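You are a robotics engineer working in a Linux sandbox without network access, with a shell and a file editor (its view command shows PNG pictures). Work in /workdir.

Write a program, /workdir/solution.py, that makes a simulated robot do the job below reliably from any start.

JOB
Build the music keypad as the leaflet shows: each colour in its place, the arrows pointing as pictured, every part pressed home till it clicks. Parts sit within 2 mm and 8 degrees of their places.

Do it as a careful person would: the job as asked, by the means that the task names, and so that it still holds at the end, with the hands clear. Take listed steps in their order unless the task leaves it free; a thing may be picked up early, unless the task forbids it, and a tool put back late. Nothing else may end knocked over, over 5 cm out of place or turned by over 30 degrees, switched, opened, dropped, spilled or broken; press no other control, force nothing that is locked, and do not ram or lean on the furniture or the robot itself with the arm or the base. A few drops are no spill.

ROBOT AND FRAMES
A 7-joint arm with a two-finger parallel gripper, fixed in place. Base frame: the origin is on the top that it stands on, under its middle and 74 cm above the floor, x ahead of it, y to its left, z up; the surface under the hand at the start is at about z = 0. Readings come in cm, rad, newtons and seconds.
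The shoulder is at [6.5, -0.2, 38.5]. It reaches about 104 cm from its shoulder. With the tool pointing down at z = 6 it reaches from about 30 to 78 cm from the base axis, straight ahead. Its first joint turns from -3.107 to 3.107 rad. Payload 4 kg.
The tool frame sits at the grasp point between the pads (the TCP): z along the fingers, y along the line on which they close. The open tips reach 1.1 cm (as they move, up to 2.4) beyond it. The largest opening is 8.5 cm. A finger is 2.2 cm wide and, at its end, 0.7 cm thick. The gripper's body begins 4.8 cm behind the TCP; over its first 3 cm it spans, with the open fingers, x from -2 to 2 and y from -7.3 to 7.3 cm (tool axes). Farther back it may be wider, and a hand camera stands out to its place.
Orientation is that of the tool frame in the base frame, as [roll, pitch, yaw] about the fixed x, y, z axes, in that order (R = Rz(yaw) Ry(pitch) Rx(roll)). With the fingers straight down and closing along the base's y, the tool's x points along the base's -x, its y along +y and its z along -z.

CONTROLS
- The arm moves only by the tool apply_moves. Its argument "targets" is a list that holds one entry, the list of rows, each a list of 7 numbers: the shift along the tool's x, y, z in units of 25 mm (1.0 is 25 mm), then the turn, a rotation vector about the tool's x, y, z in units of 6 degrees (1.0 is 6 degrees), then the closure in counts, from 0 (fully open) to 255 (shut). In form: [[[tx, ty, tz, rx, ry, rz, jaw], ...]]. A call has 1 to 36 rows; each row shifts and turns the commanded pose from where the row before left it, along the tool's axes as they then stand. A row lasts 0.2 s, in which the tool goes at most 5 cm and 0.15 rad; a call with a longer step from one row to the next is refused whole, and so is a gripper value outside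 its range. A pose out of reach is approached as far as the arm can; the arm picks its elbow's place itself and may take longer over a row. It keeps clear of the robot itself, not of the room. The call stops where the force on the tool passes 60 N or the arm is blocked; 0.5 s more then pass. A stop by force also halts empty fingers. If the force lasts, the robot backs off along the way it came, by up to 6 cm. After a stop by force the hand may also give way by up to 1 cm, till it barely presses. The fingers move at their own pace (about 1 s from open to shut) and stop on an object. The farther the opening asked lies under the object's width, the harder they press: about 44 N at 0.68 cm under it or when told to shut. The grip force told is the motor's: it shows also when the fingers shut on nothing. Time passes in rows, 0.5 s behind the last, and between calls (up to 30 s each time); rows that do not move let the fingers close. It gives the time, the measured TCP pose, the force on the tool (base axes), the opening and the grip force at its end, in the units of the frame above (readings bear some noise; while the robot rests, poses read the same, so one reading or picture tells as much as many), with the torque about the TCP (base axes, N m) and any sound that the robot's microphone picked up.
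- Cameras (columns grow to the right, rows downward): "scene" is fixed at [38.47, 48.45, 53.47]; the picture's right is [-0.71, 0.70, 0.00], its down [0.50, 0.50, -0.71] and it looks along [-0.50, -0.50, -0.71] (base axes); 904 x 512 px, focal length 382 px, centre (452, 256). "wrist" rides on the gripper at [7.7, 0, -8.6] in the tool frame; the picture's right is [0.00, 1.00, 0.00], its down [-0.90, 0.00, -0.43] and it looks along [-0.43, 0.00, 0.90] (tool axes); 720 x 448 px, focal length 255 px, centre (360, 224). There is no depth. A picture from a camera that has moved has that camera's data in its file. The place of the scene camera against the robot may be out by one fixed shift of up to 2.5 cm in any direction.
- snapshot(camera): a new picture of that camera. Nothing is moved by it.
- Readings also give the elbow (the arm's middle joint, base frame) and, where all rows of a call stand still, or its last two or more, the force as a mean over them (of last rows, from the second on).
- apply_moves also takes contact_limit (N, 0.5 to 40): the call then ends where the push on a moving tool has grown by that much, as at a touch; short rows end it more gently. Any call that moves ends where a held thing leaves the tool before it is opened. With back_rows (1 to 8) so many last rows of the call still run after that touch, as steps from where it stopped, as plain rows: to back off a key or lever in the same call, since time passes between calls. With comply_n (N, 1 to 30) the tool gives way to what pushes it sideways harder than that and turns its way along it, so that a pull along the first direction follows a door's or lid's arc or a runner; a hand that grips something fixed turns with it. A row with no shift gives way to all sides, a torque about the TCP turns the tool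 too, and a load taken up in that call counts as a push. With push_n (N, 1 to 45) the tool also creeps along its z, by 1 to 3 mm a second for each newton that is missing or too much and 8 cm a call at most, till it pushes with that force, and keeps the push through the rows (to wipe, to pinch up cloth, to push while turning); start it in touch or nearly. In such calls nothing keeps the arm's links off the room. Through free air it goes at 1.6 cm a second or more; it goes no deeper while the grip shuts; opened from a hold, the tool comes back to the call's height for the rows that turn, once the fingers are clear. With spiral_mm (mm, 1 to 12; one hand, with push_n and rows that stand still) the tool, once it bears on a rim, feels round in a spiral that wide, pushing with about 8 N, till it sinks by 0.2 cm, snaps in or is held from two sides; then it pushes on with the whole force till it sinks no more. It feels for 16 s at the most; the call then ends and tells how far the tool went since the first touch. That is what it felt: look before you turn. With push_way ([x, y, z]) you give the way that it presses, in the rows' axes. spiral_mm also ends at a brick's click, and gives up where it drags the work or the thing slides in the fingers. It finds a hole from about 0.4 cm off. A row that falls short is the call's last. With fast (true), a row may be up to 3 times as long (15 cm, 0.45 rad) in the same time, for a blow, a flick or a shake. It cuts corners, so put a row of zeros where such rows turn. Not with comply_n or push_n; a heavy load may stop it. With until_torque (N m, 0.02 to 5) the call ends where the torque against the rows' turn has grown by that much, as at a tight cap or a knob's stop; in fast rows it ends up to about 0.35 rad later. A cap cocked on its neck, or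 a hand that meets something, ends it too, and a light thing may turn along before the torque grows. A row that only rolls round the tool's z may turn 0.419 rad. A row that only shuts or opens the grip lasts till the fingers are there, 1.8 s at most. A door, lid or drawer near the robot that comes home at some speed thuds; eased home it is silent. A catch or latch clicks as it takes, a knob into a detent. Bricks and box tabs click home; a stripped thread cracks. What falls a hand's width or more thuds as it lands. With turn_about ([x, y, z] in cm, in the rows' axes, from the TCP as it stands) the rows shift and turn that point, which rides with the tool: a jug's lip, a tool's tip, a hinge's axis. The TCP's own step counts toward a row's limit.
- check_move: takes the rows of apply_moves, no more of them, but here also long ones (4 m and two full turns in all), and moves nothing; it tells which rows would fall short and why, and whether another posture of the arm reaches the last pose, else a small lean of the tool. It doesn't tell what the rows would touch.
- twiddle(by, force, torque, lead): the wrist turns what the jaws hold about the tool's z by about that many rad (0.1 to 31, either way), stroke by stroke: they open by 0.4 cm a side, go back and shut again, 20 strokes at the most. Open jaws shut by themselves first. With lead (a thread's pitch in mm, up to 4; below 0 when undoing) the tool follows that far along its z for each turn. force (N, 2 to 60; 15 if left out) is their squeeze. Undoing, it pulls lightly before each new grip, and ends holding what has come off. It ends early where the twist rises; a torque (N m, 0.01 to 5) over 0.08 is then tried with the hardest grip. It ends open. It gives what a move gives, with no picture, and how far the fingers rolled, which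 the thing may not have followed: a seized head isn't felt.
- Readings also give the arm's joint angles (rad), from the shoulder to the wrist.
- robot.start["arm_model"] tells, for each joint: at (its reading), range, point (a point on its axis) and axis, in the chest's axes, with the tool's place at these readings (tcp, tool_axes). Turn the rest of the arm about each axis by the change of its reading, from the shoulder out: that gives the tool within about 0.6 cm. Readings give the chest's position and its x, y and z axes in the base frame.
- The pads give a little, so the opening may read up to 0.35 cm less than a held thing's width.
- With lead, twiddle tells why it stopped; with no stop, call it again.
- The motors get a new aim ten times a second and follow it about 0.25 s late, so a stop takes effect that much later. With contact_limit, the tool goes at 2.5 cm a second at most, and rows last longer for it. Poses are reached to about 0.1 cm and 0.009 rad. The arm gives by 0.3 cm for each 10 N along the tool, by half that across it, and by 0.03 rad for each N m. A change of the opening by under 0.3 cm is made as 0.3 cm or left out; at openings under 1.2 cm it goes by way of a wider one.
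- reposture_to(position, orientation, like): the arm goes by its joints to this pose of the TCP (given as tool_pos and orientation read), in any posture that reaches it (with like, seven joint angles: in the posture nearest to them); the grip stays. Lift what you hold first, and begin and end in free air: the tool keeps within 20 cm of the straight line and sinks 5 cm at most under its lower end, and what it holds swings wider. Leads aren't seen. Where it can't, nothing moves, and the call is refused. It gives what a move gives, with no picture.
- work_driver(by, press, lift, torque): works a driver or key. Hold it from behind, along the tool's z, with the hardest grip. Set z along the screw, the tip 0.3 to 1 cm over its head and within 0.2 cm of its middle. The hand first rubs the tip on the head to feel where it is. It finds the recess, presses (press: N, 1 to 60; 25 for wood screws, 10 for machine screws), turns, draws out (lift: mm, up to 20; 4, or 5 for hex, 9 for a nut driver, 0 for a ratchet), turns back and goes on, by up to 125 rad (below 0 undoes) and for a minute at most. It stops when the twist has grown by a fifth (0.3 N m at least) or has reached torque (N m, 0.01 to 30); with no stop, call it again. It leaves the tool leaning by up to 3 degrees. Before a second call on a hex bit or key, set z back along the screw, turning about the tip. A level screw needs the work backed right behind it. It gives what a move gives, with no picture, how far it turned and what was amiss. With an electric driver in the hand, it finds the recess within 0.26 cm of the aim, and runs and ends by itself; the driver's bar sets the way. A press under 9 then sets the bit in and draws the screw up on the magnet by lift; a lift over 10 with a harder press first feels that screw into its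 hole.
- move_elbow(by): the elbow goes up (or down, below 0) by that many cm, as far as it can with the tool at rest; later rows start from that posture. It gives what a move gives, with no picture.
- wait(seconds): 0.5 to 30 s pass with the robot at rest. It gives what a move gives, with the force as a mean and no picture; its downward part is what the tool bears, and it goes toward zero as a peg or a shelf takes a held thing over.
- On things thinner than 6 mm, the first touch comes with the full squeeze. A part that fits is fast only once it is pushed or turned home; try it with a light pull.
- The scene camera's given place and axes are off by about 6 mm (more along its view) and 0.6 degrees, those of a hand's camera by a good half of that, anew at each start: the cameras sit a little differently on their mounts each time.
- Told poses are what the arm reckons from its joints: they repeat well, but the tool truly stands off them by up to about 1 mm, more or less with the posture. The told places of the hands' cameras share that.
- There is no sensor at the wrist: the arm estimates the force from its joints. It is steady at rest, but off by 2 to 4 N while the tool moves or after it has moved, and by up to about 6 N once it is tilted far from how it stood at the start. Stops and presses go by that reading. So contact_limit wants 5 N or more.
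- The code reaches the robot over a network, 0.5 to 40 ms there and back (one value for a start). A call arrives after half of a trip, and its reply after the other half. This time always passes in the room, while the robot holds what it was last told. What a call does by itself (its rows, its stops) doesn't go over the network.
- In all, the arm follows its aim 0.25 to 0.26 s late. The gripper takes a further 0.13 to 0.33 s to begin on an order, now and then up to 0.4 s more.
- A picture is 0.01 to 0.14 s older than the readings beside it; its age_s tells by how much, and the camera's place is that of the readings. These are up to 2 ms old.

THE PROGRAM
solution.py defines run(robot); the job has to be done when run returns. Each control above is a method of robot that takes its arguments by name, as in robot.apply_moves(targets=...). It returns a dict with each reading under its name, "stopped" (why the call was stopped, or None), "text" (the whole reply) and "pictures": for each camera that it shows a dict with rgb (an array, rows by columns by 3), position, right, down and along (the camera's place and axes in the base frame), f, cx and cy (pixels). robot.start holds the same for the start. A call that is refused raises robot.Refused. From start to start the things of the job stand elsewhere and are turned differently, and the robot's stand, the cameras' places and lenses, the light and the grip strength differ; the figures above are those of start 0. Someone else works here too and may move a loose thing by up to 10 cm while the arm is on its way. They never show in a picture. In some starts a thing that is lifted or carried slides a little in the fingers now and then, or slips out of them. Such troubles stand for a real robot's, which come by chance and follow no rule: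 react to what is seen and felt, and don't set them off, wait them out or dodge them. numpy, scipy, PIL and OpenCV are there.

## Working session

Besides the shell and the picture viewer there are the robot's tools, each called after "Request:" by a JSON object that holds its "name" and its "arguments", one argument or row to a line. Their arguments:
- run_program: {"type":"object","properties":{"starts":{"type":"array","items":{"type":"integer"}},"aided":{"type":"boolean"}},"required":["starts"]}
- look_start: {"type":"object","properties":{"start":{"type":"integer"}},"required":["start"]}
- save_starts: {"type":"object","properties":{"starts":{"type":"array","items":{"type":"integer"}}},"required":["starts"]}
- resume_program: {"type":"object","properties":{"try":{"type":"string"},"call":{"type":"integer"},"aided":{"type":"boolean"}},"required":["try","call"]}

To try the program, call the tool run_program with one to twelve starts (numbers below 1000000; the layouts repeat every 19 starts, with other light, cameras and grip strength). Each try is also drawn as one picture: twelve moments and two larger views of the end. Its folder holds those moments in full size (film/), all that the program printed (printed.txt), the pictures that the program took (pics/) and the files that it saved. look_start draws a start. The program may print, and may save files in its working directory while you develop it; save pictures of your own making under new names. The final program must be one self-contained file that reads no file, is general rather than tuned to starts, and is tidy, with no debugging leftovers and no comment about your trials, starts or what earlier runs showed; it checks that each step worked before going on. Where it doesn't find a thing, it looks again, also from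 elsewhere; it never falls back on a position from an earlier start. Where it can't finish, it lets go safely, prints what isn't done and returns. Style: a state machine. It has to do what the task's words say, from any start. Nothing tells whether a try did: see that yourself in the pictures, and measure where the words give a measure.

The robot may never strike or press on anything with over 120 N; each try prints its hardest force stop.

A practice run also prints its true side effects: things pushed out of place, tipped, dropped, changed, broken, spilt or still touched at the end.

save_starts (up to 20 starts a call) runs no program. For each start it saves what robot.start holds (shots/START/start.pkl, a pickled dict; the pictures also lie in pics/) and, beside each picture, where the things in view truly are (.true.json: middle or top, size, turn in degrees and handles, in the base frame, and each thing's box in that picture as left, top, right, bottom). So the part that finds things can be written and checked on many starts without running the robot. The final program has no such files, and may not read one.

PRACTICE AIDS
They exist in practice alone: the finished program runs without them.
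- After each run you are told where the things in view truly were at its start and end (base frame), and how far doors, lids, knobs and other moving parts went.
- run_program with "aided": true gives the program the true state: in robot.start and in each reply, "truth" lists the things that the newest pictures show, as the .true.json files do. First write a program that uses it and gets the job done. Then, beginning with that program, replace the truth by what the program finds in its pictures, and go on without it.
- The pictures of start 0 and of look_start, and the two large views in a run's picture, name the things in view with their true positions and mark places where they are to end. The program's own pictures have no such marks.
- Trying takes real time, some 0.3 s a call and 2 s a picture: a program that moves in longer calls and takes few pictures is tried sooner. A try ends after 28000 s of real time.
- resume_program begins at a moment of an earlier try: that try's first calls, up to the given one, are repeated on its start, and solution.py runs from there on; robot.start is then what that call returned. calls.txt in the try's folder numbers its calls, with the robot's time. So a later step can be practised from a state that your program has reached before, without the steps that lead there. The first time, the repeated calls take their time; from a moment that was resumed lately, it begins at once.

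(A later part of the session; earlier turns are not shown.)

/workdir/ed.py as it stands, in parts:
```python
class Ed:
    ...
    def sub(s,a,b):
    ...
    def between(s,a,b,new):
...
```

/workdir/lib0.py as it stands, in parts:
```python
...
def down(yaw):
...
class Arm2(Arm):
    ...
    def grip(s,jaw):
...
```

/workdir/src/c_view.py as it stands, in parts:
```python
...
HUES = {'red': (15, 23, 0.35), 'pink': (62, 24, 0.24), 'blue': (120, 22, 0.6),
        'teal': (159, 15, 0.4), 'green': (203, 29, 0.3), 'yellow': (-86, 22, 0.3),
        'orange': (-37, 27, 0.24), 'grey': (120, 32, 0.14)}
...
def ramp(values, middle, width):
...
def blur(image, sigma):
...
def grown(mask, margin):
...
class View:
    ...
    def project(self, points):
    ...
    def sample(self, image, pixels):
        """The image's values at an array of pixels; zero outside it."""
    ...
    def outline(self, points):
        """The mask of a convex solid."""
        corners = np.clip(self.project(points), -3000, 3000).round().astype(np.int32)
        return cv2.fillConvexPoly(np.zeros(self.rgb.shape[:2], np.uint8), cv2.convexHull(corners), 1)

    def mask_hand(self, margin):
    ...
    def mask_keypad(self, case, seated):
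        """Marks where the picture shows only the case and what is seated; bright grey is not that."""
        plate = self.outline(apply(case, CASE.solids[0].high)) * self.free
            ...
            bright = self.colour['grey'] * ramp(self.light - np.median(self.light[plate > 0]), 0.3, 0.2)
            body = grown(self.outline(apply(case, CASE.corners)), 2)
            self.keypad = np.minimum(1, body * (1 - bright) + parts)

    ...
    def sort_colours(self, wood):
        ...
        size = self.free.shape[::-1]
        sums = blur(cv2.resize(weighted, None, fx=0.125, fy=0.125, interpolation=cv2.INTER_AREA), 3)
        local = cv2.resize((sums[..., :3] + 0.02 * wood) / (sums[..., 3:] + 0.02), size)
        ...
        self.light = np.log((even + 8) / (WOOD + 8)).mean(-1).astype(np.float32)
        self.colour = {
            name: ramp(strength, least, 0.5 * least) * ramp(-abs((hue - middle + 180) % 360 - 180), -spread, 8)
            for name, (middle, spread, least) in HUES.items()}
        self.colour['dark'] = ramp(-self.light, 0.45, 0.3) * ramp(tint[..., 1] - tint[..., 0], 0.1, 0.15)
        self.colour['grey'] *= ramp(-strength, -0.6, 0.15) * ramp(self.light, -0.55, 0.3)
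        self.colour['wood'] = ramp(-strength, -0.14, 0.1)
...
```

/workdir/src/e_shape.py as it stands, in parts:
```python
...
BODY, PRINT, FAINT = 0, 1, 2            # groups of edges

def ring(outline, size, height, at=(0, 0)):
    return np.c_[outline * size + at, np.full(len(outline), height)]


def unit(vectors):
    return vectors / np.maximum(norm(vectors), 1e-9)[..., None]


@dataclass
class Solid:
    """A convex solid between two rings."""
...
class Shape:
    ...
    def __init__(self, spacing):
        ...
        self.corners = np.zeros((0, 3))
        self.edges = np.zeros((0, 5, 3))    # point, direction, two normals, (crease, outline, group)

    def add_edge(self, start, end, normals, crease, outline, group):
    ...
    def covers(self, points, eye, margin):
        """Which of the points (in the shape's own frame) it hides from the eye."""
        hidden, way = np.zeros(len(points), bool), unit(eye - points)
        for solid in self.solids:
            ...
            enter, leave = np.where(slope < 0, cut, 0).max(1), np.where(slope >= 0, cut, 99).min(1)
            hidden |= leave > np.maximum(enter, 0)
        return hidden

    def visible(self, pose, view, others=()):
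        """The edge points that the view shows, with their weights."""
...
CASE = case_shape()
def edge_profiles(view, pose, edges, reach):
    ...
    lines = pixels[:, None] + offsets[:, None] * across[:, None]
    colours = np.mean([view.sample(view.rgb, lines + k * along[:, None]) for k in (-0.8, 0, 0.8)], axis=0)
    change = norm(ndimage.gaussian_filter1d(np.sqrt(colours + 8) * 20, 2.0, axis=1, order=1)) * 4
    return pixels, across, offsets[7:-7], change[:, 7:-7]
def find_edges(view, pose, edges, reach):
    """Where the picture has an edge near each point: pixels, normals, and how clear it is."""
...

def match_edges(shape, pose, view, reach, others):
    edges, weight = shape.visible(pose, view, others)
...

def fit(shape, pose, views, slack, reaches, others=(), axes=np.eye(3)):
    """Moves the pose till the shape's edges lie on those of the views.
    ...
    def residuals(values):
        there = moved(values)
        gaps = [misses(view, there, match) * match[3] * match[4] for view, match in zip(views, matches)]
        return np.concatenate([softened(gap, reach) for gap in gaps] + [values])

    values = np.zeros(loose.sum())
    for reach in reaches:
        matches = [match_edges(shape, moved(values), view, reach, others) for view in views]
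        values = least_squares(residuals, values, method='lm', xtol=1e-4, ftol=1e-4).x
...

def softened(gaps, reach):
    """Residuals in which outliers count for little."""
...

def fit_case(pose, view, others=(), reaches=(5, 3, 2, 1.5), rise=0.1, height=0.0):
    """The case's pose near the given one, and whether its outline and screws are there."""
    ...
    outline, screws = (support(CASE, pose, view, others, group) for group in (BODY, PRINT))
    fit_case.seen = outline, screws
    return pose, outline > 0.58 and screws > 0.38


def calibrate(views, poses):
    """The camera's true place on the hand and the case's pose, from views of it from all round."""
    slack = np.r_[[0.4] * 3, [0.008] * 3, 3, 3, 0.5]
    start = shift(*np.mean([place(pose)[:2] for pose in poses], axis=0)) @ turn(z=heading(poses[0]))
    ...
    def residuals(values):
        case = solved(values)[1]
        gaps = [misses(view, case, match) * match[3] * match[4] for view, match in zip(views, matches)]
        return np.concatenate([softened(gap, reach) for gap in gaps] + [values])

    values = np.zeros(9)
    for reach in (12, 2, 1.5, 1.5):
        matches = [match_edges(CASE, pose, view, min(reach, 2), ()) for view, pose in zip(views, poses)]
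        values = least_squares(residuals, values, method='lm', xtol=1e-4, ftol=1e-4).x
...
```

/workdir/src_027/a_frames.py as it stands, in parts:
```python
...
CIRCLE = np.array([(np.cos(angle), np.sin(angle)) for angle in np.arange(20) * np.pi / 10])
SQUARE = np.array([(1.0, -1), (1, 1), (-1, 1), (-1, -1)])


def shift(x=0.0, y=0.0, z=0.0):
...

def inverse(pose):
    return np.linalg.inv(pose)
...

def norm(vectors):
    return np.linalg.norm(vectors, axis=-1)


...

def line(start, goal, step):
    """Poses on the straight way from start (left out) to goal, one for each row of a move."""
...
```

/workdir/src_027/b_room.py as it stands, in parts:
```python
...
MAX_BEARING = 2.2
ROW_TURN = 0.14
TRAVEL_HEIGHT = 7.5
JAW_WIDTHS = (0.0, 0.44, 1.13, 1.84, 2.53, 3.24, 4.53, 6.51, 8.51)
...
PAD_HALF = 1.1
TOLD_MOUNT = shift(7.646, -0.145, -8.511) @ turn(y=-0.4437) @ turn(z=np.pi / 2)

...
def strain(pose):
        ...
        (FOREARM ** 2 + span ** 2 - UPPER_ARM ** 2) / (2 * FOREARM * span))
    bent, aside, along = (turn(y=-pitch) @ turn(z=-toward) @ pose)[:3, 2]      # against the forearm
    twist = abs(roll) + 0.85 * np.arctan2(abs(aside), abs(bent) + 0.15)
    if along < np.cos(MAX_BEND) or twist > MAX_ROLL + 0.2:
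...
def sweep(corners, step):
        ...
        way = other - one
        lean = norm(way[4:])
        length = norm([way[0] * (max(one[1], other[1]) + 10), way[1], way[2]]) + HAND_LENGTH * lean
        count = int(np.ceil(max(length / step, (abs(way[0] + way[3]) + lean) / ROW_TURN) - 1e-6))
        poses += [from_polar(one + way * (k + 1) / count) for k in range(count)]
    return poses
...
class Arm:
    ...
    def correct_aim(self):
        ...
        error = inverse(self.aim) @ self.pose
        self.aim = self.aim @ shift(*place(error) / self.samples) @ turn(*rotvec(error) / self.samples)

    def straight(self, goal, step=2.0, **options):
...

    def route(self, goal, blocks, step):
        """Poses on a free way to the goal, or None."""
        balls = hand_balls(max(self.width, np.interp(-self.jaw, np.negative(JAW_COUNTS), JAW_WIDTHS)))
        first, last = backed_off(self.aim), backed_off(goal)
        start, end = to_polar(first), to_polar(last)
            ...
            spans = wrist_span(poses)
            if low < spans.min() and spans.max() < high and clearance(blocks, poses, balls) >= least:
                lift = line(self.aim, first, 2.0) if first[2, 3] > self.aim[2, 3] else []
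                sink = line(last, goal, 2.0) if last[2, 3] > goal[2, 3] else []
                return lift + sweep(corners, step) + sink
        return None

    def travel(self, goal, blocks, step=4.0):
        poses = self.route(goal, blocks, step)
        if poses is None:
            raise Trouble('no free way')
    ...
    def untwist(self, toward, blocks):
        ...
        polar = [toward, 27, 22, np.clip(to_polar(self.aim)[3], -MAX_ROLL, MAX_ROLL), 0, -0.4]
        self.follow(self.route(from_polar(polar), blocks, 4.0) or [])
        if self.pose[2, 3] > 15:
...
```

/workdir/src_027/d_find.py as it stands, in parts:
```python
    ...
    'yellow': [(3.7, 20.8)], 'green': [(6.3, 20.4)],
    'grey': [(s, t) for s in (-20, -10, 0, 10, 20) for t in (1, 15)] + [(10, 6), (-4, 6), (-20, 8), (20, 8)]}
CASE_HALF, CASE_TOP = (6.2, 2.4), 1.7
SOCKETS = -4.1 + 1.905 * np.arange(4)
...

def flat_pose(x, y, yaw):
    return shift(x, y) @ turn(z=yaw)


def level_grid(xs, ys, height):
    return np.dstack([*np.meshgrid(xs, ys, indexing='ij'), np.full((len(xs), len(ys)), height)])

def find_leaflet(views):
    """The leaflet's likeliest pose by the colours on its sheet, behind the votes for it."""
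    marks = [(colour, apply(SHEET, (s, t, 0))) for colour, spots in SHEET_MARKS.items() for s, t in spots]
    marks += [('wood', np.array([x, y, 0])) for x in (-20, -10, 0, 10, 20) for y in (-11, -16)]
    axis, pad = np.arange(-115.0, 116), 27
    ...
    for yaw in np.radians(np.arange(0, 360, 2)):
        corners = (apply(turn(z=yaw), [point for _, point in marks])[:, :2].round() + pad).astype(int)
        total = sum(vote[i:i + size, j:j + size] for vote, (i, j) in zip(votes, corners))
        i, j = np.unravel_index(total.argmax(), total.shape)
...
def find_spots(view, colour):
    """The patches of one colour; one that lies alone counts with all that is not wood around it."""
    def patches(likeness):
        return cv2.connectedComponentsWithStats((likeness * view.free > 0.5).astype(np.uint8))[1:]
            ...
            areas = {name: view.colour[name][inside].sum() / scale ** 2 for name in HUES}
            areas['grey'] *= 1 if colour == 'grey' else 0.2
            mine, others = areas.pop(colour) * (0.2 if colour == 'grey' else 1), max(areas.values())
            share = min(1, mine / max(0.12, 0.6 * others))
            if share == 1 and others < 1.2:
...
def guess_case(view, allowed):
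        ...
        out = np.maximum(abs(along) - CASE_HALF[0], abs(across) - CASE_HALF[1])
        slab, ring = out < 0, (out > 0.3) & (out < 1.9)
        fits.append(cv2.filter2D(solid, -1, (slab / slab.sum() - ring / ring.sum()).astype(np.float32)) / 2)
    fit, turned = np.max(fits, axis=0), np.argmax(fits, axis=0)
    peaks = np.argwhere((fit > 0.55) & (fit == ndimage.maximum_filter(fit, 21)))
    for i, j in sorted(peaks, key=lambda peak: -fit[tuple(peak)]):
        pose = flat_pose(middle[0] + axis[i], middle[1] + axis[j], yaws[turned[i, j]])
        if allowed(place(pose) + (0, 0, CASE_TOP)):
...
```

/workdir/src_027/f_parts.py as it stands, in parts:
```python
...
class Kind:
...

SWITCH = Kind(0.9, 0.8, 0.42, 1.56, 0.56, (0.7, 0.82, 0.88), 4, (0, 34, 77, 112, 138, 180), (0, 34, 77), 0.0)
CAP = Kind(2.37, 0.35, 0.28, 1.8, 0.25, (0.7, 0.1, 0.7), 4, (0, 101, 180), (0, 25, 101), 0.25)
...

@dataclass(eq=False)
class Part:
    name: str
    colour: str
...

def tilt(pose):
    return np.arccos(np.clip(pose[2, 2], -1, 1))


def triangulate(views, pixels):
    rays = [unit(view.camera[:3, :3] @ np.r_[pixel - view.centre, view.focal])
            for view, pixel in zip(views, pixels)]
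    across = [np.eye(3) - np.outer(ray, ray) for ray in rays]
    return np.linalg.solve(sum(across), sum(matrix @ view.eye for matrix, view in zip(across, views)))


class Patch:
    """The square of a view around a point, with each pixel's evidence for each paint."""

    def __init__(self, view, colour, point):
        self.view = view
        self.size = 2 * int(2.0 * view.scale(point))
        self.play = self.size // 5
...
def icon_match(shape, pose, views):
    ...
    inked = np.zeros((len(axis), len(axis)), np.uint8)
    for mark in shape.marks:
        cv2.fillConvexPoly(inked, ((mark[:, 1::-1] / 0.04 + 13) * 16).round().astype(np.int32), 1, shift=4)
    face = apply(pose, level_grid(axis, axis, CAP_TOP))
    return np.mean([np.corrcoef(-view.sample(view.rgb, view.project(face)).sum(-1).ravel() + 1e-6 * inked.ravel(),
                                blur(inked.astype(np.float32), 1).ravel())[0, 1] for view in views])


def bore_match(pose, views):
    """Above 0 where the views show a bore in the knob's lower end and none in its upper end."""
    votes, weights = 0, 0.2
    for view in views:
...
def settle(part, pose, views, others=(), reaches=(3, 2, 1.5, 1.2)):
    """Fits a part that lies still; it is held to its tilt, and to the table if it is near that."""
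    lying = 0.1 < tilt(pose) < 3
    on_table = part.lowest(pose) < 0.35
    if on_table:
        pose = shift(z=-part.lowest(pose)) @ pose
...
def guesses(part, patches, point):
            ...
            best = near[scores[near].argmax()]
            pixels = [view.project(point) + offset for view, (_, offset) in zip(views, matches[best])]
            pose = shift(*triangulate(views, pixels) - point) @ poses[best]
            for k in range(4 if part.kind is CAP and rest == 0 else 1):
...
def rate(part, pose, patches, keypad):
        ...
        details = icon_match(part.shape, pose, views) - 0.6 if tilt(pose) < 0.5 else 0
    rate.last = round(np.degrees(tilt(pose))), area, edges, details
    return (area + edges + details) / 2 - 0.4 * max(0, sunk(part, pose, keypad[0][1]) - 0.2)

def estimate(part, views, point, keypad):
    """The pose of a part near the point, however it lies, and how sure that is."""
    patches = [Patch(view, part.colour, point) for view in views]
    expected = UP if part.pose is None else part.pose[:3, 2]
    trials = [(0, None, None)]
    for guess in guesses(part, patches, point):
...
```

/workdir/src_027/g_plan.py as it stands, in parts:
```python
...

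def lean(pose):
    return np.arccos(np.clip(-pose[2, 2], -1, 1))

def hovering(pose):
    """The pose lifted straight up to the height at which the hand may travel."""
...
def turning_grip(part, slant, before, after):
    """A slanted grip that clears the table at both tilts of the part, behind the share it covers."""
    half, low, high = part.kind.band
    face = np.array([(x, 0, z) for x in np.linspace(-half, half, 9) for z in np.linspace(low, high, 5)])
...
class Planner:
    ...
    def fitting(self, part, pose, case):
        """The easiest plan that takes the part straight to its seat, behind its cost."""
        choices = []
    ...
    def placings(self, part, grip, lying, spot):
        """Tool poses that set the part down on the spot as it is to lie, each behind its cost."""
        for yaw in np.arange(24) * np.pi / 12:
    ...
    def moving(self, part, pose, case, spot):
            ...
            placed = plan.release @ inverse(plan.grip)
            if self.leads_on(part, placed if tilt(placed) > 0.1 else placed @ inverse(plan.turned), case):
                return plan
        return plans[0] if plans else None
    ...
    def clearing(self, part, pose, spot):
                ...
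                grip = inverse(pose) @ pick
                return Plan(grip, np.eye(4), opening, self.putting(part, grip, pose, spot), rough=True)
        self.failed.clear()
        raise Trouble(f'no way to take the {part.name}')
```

View /workdir/v/a.png

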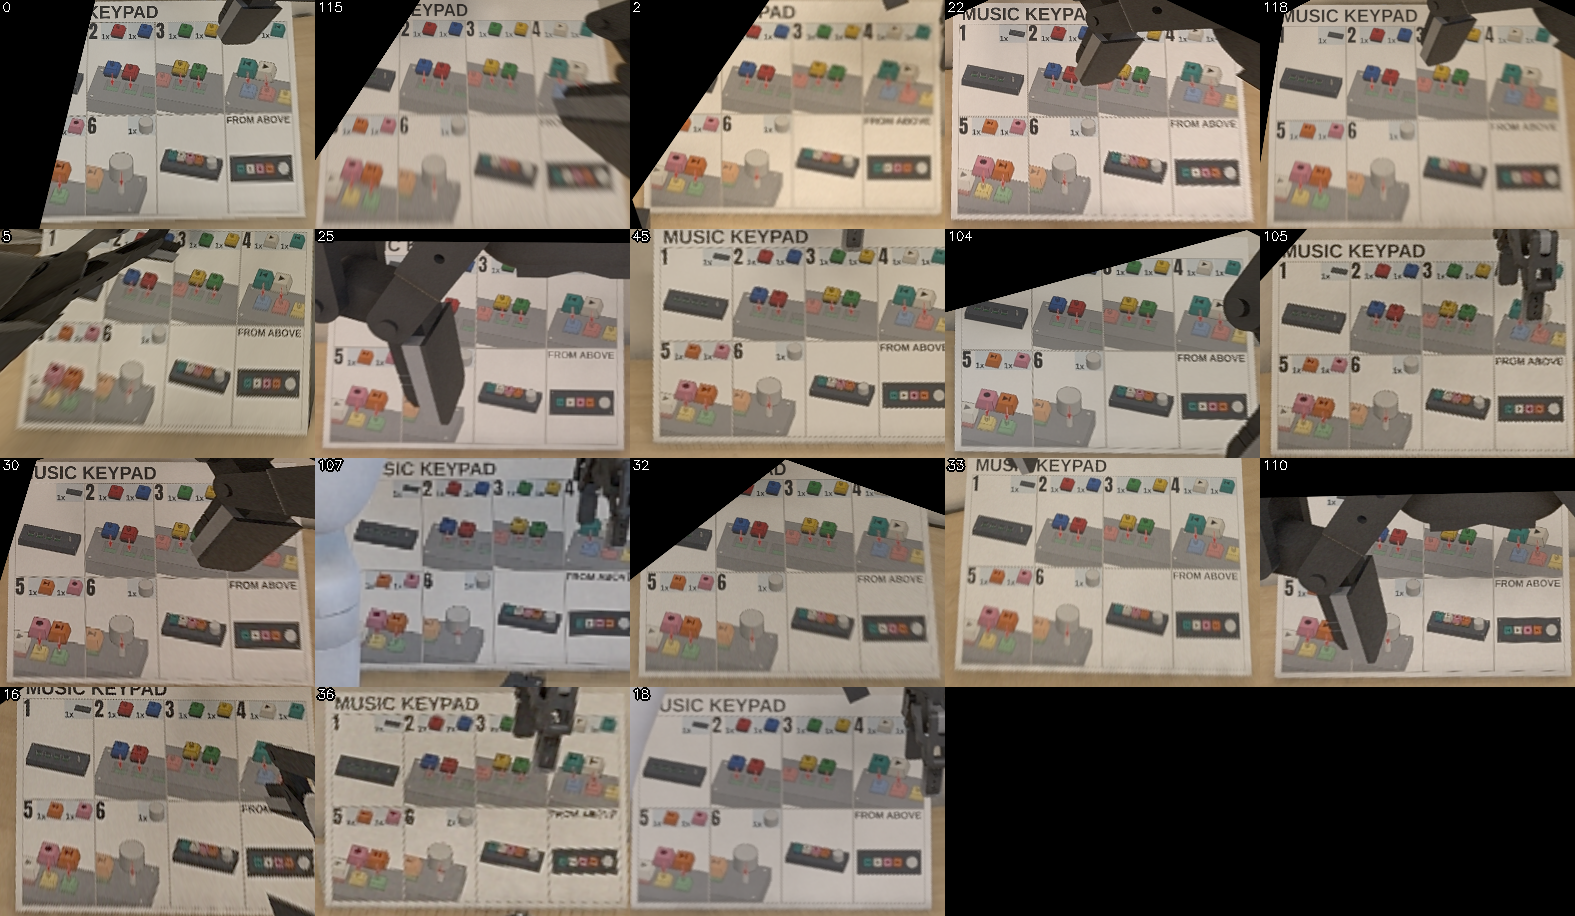

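```bash
cd /workdir && cp -r src src_029 && cat > /tmp/e.py <<'EOF'
from ed import Ed
with Ed('a_frames.py') as e:
    e.sub('''SQUARE = np.array([(1.0, -1), (1, 1), (-1, 1), (-1, -1)])
''','''SQUARE = np.array([(1.0, -1), (1, 1), (-1, 1), (-1, -1)])
ROW_TURN = 0.14                         # the largest turn in one row of a move
''')
    e.sub('''def inverse(pose):''','''def flat_pose(x, y, yaw):
    return shift(x, y) @ turn(z=yaw)


def inverse(pose):''')
    e.sub('''def norm(vectors):
    return np.linalg.norm(vectors, axis=-1)
''','''def tilt(pose):
    """How far a pose's z is from pointing up."""
    return np.arccos(np.clip(pose[2, 2], -1, 1))


def lean(pose):
    """How far a pose's z is from pointing down."""
    return np.pi - tilt(pose)


def norm(vectors):
    return np.linalg.norm(vectors, axis=-1)


def unit(vectors):
    return vectors / np.maximum(norm(vectors), 1e-9)[..., None]
''')
    e.sub('''def line(start''','''def ring(outline, size, height, at=(0, 0)):
    return np.c_[outline * size + at, np.full(len(outline), height)]


def level_grid(xs, ys, height):
    return np.dstack([*np.meshgrid(xs, ys, indexing='ij'), np.full((len(xs), len(ys)), height)])


def line(start''')
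with Ed('b_room.py') as e:
    e.sub('ROW_TURN = 0.14\n','')
    e.sub('''TOLD_MOUNT = shift''','''# The wrist camera's pose in the tool frame, as the robot tells it.
TOLD_MOUNT = shift''')
    e.sub('''    bent, aside, along = (turn(y=-pitch) @ turn(z=-toward) @ pose)[:3, 2]      # against the forearm
''','''    bent, aside, along = (turn(y=-pitch) @ turn(z=-toward) @ pose)[:3, 2]   # against the forearm
''')
    e.sub('''        lean = norm(way[4:])
        length = norm([way[0] * (max(one[1], other[1]) + 10), way[1], way[2]]) + HAND_LENGTH * lean
        count = int(np.ceil(max(length / step, (abs(way[0] + way[3]) + lean) / ROW_TURN) - 1e-6))
''','''        sway = norm(way[4:])
        length = norm([way[0] * (max(one[1], other[1]) + 10), way[1], way[2]]) + HAND_LENGTH * sway
        count = int(np.ceil(max(length / step, (abs(way[0] + way[3]) + sway) / ROW_TURN) - 1e-6))
''')
    e.sub('''        self.aim = self.aim @ shift(*place(error) / self.samples) @ turn(*rotvec(error) / self.samples)
''','''        share = 1 / self.samples
        self.aim = self.aim @ shift(*place(error) * share) @ turn(*rotvec(error) * share)
''')
    e.sub('''    def route(self, goal, blocks, step):
        """Poses on a free way to the goal, or None."""
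        balls = hand_balls(max(self.width, np.interp(-self.jaw, np.negative(JAW_COUNTS), JAW_WIDTHS)))
''','''    def route(self, goal, blocks):
        """Poses on a free way to the goal, or None."""
        asked = np.interp(-self.jaw, np.negative(JAW_COUNTS), JAW_WIDTHS)
        balls = hand_balls(max(self.width, asked))
''')
    e.sub('''            if low < spans.min() and spans.max() < high and clearance(blocks, poses, balls) >= least:
''','''            in_reach = low < spans.min() and spans.max() < high
            if in_reach and clearance(blocks, poses, balls) >= least:
''')
    e.sub('lift + sweep(corners, step) + sink','lift + sweep(corners, 4.0) + sink')
    e.sub('''    def travel(self, goal, blocks, step=4.0):
        poses = self.route(goal, blocks, step)
''','''    def travel(self, goal, blocks):
        poses = self.route(goal, blocks)
''')
    e.sub('self.route(from_polar(polar), blocks, 4.0)','self.route(from_polar(polar), blocks)')
with Ed('c_view.py') as e:
    e.sub('''        return cv2.fillConvexPoly(np.zeros(self.rgb.shape[:2], np.uint8), cv2.convexHull(corners), 1)
''','''        mask = np.zeros(self.rgb.shape[:2], np.uint8)
        return cv2.fillConvexPoly(mask, cv2.convexHull(corners), 1)
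''')
    e.between('''        """Marks where the picture shows only the case''','''            body = grown''','''        """Marks where the picture shows only the dark case and the parts seated in it."""
        plate = self.outline(apply(case, CASE.solids[0].high)) * self.free
        if plate.any():
            parts = sum(grown(self.outline(apply(seat, shape.corners)), 2)
                        for shape, seat in seated)
            lighter = self.light - np.median(self.light[plate > 0])
            bright = self.colour['grey'] * ramp(lighter, 0.3, 0.2)
''')
    e.between('''        sums = blur(cv2.resize''','''        local = ''','''        small = cv2.resize(weighted, None, fx=0.125, fy=0.125, interpolation=cv2.INTER_AREA)
        sums = blur(small, 3)
''')
    e.between('''        self.colour = {
''','''        self.colour['grey'] *=''','''        self.colour = {}
        for name, (middle, spread, least) in HUES.items():
            off = abs((hue - middle + 180) % 360 - 180)
            self.colour[name] = ramp(strength, least, 0.5 * least) * ramp(-off, -spread, 8)
        bluish = ramp(tint[..., 1] - tint[..., 0], 0.1, 0.15)
        self.colour['dark'] = ramp(-self.light, 0.45, 0.3) * bluish
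''')
with Ed('d_find.py') as e:
    e.between('def flat_pose','def find_leaflet','')
    e.sub('''    'grey': [(s, t) for s in (-20, -10, 0, 10, 20) for t in (1, 15)] + [(10, 6), (-4, 6), (-20, 8), (20, 8)]}
''','''    'grey': [*itertools.product(range(-20, 21, 10), (1, 15)), (10, 6), (-4, 6), (-20, 8), (20, 8)]}
''')
    e.sub('''    """The leaflet's likeliest pose by the colours on its sheet, behind the votes for it."""
    marks = [(colour, apply(SHEET, (s, t, 0))) for colour, spots in SHEET_MARKS.items() for s, t in spots]
''','''    """The votes for the leaflet's likeliest pose, by the colours on its sheet, and that pose."""
    marks = [(colour, apply(SHEET, (s, t, 0)))
             for colour, spots in SHEET_MARKS.items() for s, t in spots]
''')
    e.sub('''        corners = (apply(turn(z=yaw), [point for _, point in marks])[:, :2].round() + pad).astype(int)
''','''        points = apply(turn(z=yaw), [point for _, point in marks])
        corners = (points[:, :2].round() + pad).astype(int)
''')
    e.sub('''    """The patches of one colour; one that lies alone counts with all that is not wood around it."""
''','''    """The patches of one colour; a lone one counts with all that is not wood around it."""
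''')
    e.sub('''            mine, others = areas.pop(colour) * (0.2 if colour == 'grey' else 1), max(areas.values())
''','''            mine, others = areas.pop(colour), max(areas.values())
''')
    e.sub('''            areas['grey'] *= 1 if colour == 'grey' else 0.2
''','''            areas['grey'] *= 0.2    # gloss makes any colour look grey
''')
    e.sub('''        slab, ring = out < 0, (out > 0.3) & (out < 1.9)
        fits.append(cv2.filter2D(solid, -1, (slab / slab.sum() - ring / ring.sum()).astype(np.float32)) / 2)
    fit, turned = np.max(fits, axis=0), np.argmax(fits, axis=0)
    peaks = np.argwhere((fit > 0.55) & (fit == ndimage.maximum_filter(fit, 21)))
    for i, j in sorted(peaks, key=lambda peak: -fit[tuple(peak)]):
''','''        slab, border = out < 0, (out > 0.3) & (out < 1.9)
        kernel = (slab / slab.sum() - border / border.sum()) / 2
        fits.append(cv2.filter2D(solid, -1, kernel.astype(np.float32)))
    best, turned = np.max(fits, axis=0), np.argmax(fits, axis=0)
    peaks = np.argwhere((best > 0.55) & (best == ndimage.maximum_filter(best, 21)))
    for i, j in sorted(peaks, key=lambda peak: -best[tuple(peak)]):
''')
with Ed('e_shape.py') as e:
    e.between('def ring(','@dataclass\nclass Solid','')
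    e.sub('''        self.edges = np.zeros((0, 5, 3))    # point, direction, two normals, (crease, outline, group)
''','''        # For each point: its place, its direction, two normals, and (crease, outline, group).
        self.edges = np.zeros((0, 5, 3))
''')
    e.sub('hidden, way = np.zeros','covered, way = np.zeros').sub('hidden |= leave','covered |= leave').sub('return hidden','return covered')
    e.sub('''    colours = np.mean([view.sample(view.rgb, lines + k * along[:, None]) for k in (-0.8, 0, 0.8)], axis=0)
''','''    colours = sum(view.sample(view.rgb, lines + k * along[:, None]) for k in (-0.8, 0, 0.8)) / 3
''')
    e.between('def match_edges','def fit(shape','''class Match:
    """A shape's edge points in sight, each paired with an edge of the picture near by."""

    def __init__(self, shape, pose, view, reach, others=()):
        self.view = view
        self.edges, self.weight = shape.visible(pose, view, others)
        if len(self.edges) < 8:
            raise Trouble('too little is in sight')
        self.pixels, self.across, self.clear = find_edges(view, pose, self.edges, reach)

    def misses(self, pose):
        """By how many pixels the points miss their edges with the shape in that pose."""
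        pixels = self.view.project(apply(pose, self.edges[:, 0]))
        return ((pixels - self.pixels) * self.across).sum(1)

    def residuals(self, pose, reach):
        """The misses, weighted so that faint edges and outliers count for little."""
        gaps, scale = self.misses(pose) * self.weight * self.clear, max(0.35, reach / 4)
        return np.sign(gaps) * scale * np.sqrt(np.log1p((gaps / scale) ** 2))


def support(shape, pose, view, others=(), group=BODY):
    """The share of a group of the shape's edges in sight that the picture bears out."""
    match = Match(shape, pose, view, 1.5, others)
    met = match.clear * np.exp(-0.5 * (match.misses(pose) / 0.7) ** 2)
    chosen = match.edges[:, 4, 2] == group
    return np.average(met, weights=match.weight * chosen) if chosen.sum() >= 8 else 0.0


''')
    e.between('''        gaps = [misses(view, there''','''    values = np.zeros(loose''','''        return np.concatenate([match.residuals(there, reach) for match in matches] + [values])

''')
    e.sub('[match_edges(shape, moved(values)','[Match(shape, moved(values)')
    e.between('def softened','def fit_case','')
    e.sub('    fit_case.seen = outline, screws\n','')
    e.sub('''def calibrate(views, poses):
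    """The camera's true place on the hand and the case's pose, from views of it from all round."""
''','''def solve_mount(views, poses):
    """The camera's true mount, the case's pose, and how far each view of it still disagrees."""
''')
    e.between('''        gaps = [misses(view, case''','''    values = np.zeros(9)''','''        return np.concatenate([match.residuals(case, reach) for match in matches] + [values])

''')
    e.sub('[match_edges(CASE, pose, view, min(reach, 2), ()) for','[Match(CASE, pose, view, min(reach, 2)) for')
with Ed('f_parts.py') as e:
    e.between('SWITCH = Kind','\n\n@dataclass(eq=False)','''SWITCH = Kind(seat=0.9, entry=0.8, entered=0.42, width=1.56, grip=0.56, band=(0.7, 0.82, 0.88),
              faces=4, rests=(0, 34, 77, 112, 138, 180), landings=(0, 34, 77), drop=0.0)
CAP = Kind(seat=2.37, entry=0.35, entered=0.28, width=1.8, grip=0.25, band=(0.7, 0.1, 0.7),
           faces=4, rests=(0, 101, 180), landings=(0, 25, 101), drop=0.25)
KNOB = Kind(seat=1.7, entry=1.1, entered=0.3, width=2.2, grip=0.5, band=(0.1, 0.3, 1.5),
            faces=24, rests=(0, 90, 180), landings=(0, 20, 90), drop=0.25)
''')
    e.between('def tilt(pose)','def triangulate','')
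    e.between('''    for mark in shape.marks:
        cv2.fill''','def bore_match','''    for mark in shape.marks:
        corners = (mark[:, 1::-1] / 0.04 + 13) * 16
        cv2.fillConvexPoly(inked, corners.round().astype(np.int32), 1, shift=4)
    icon = blur(inked.astype(np.float32), 1).ravel()
    face = apply(pose, level_grid(axis, axis, CAP_TOP))
    prints = [-view.sample(view.rgb, view.project(face)).sum(-1).ravel() for view in views]
    return np.mean([unit(dark - dark.mean()) @ unit(icon - icon.mean()) for dark in prints])


''')
    e.sub('''    """Fits a part that lies still; it is held to its tilt, and to the table if it is near that."""
''','''    """Fits a part that lies still; it keeps to its tilt, and to the table if it is near that."""
''')
    e.s = e.s.replace('    on_table = part','    low = part').replace('if on_table','if low')
    e.sub('''            pixels = [view.project(point) + offset for view, (_, offset) in zip(views, matches[best])]
''','''            pixels = [view.project(point) + off for view, (_, off) in zip(views, matches[best])]
''')
    e.sub('''    rate.last = round(np.degrees(tilt(pose))), area, edges, details
''','')
    e.between('''    """The pose of a part near the point, however''','''    patches = [Patch''','''    """How surely the part lies near the point, whichever way up, and its pose."""
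''')
    e.s = e.s[:e.s.index('    trials = [(0, None, None)]')] + '''    rated = [(0, None)]
    for guess in guesses(part, patches, point):
        with contextlib.suppress(Trouble):
            pose = settle(part, guess, views, keypad)
            rated.append((rate(part, pose, patches, keypad) + 0.03 * pose[:3, 2] @ expected, pose))
    return max(rated, key=lambda entry: entry[0])
'''
with Ed('g_plan.py') as e:
    e.between('def lean(pose)','def hovering','')
    e.sub('''    """A slanted grip that clears the table at both tilts of the part, behind the share it covers."""
''','''    """The share of the part that a slanted grip covers, and that grip.

    The fingers clear the table at both tilts of the part.
    """
''')
    e.sub('''"""The easiest plan that takes the part straight to its seat, behind its cost."""''','''"""The cost of the easiest plan that takes the part straight to its seat, and that plan."""''')
    e.sub('''"""Tool poses that set the part down on the spot as it is to lie, each behind its cost."""''','''"""Costs and tool poses for setting the part down on the spot as it is to lie."""''')
    e.sub('''            if self.leads_on(part, placed if tilt(placed) > 0.1 else placed @ inverse(plan.turned), case):
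''','''            if tilt(placed) <= 0.1:
                placed = placed @ inverse(plan.turned)
            if self.leads_on(part, placed, case):
''')
    e.sub('''                return Plan(grip, np.eye(4), opening, self.putting(part, grip, pose, spot), rough=True)
''','''                release = self.putting(part, grip, pose, spot)
                return Plan(grip, np.eye(4), opening, release, rough=True)
''')
EOF
PYTHONPATH=. python3 /tmp/e.py; awk 'length>100{print FILENAME":"FNR": "$0}' src/[a-g]_*.py
```

```text
src/f_parts.py:71:     return np.linalg.solve(sum(across), sum(matrix @ view.eye for matrix, view in zip(across, views)))
src/g_plan.py:51:     face = np.array([(x, 0, z) for x in np.linspace(-half, half, 9) for z in np.linspace(low, high, 5)])
src/g_plan.py:87:         leans = [(slant, 0) for slant in (0, 0.3, 0.55, -0.25, -0.5)] + [(0, 0.4)] * (len(unlike) > 1)
src/g_plan.py:89:         for distance, (slant, dip), spin in itertools.product(distances, leans, np.arange(-10, 11) / 4):
src/g_plan.py:99:             if self.is_clear(pose, pose, width, self.things) and not hidden(point, eye, self.room[1:]):
src/g_plan.py:142:         """Ways to take the part and tip it toward upright: cost, plan, and the tilts from and to."""
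src/g_plan.py:152:             slants = {sign * angle for angle in np.radians((0, 15, 30, 38, 45, 52)) for sign in (1, -1)}
```

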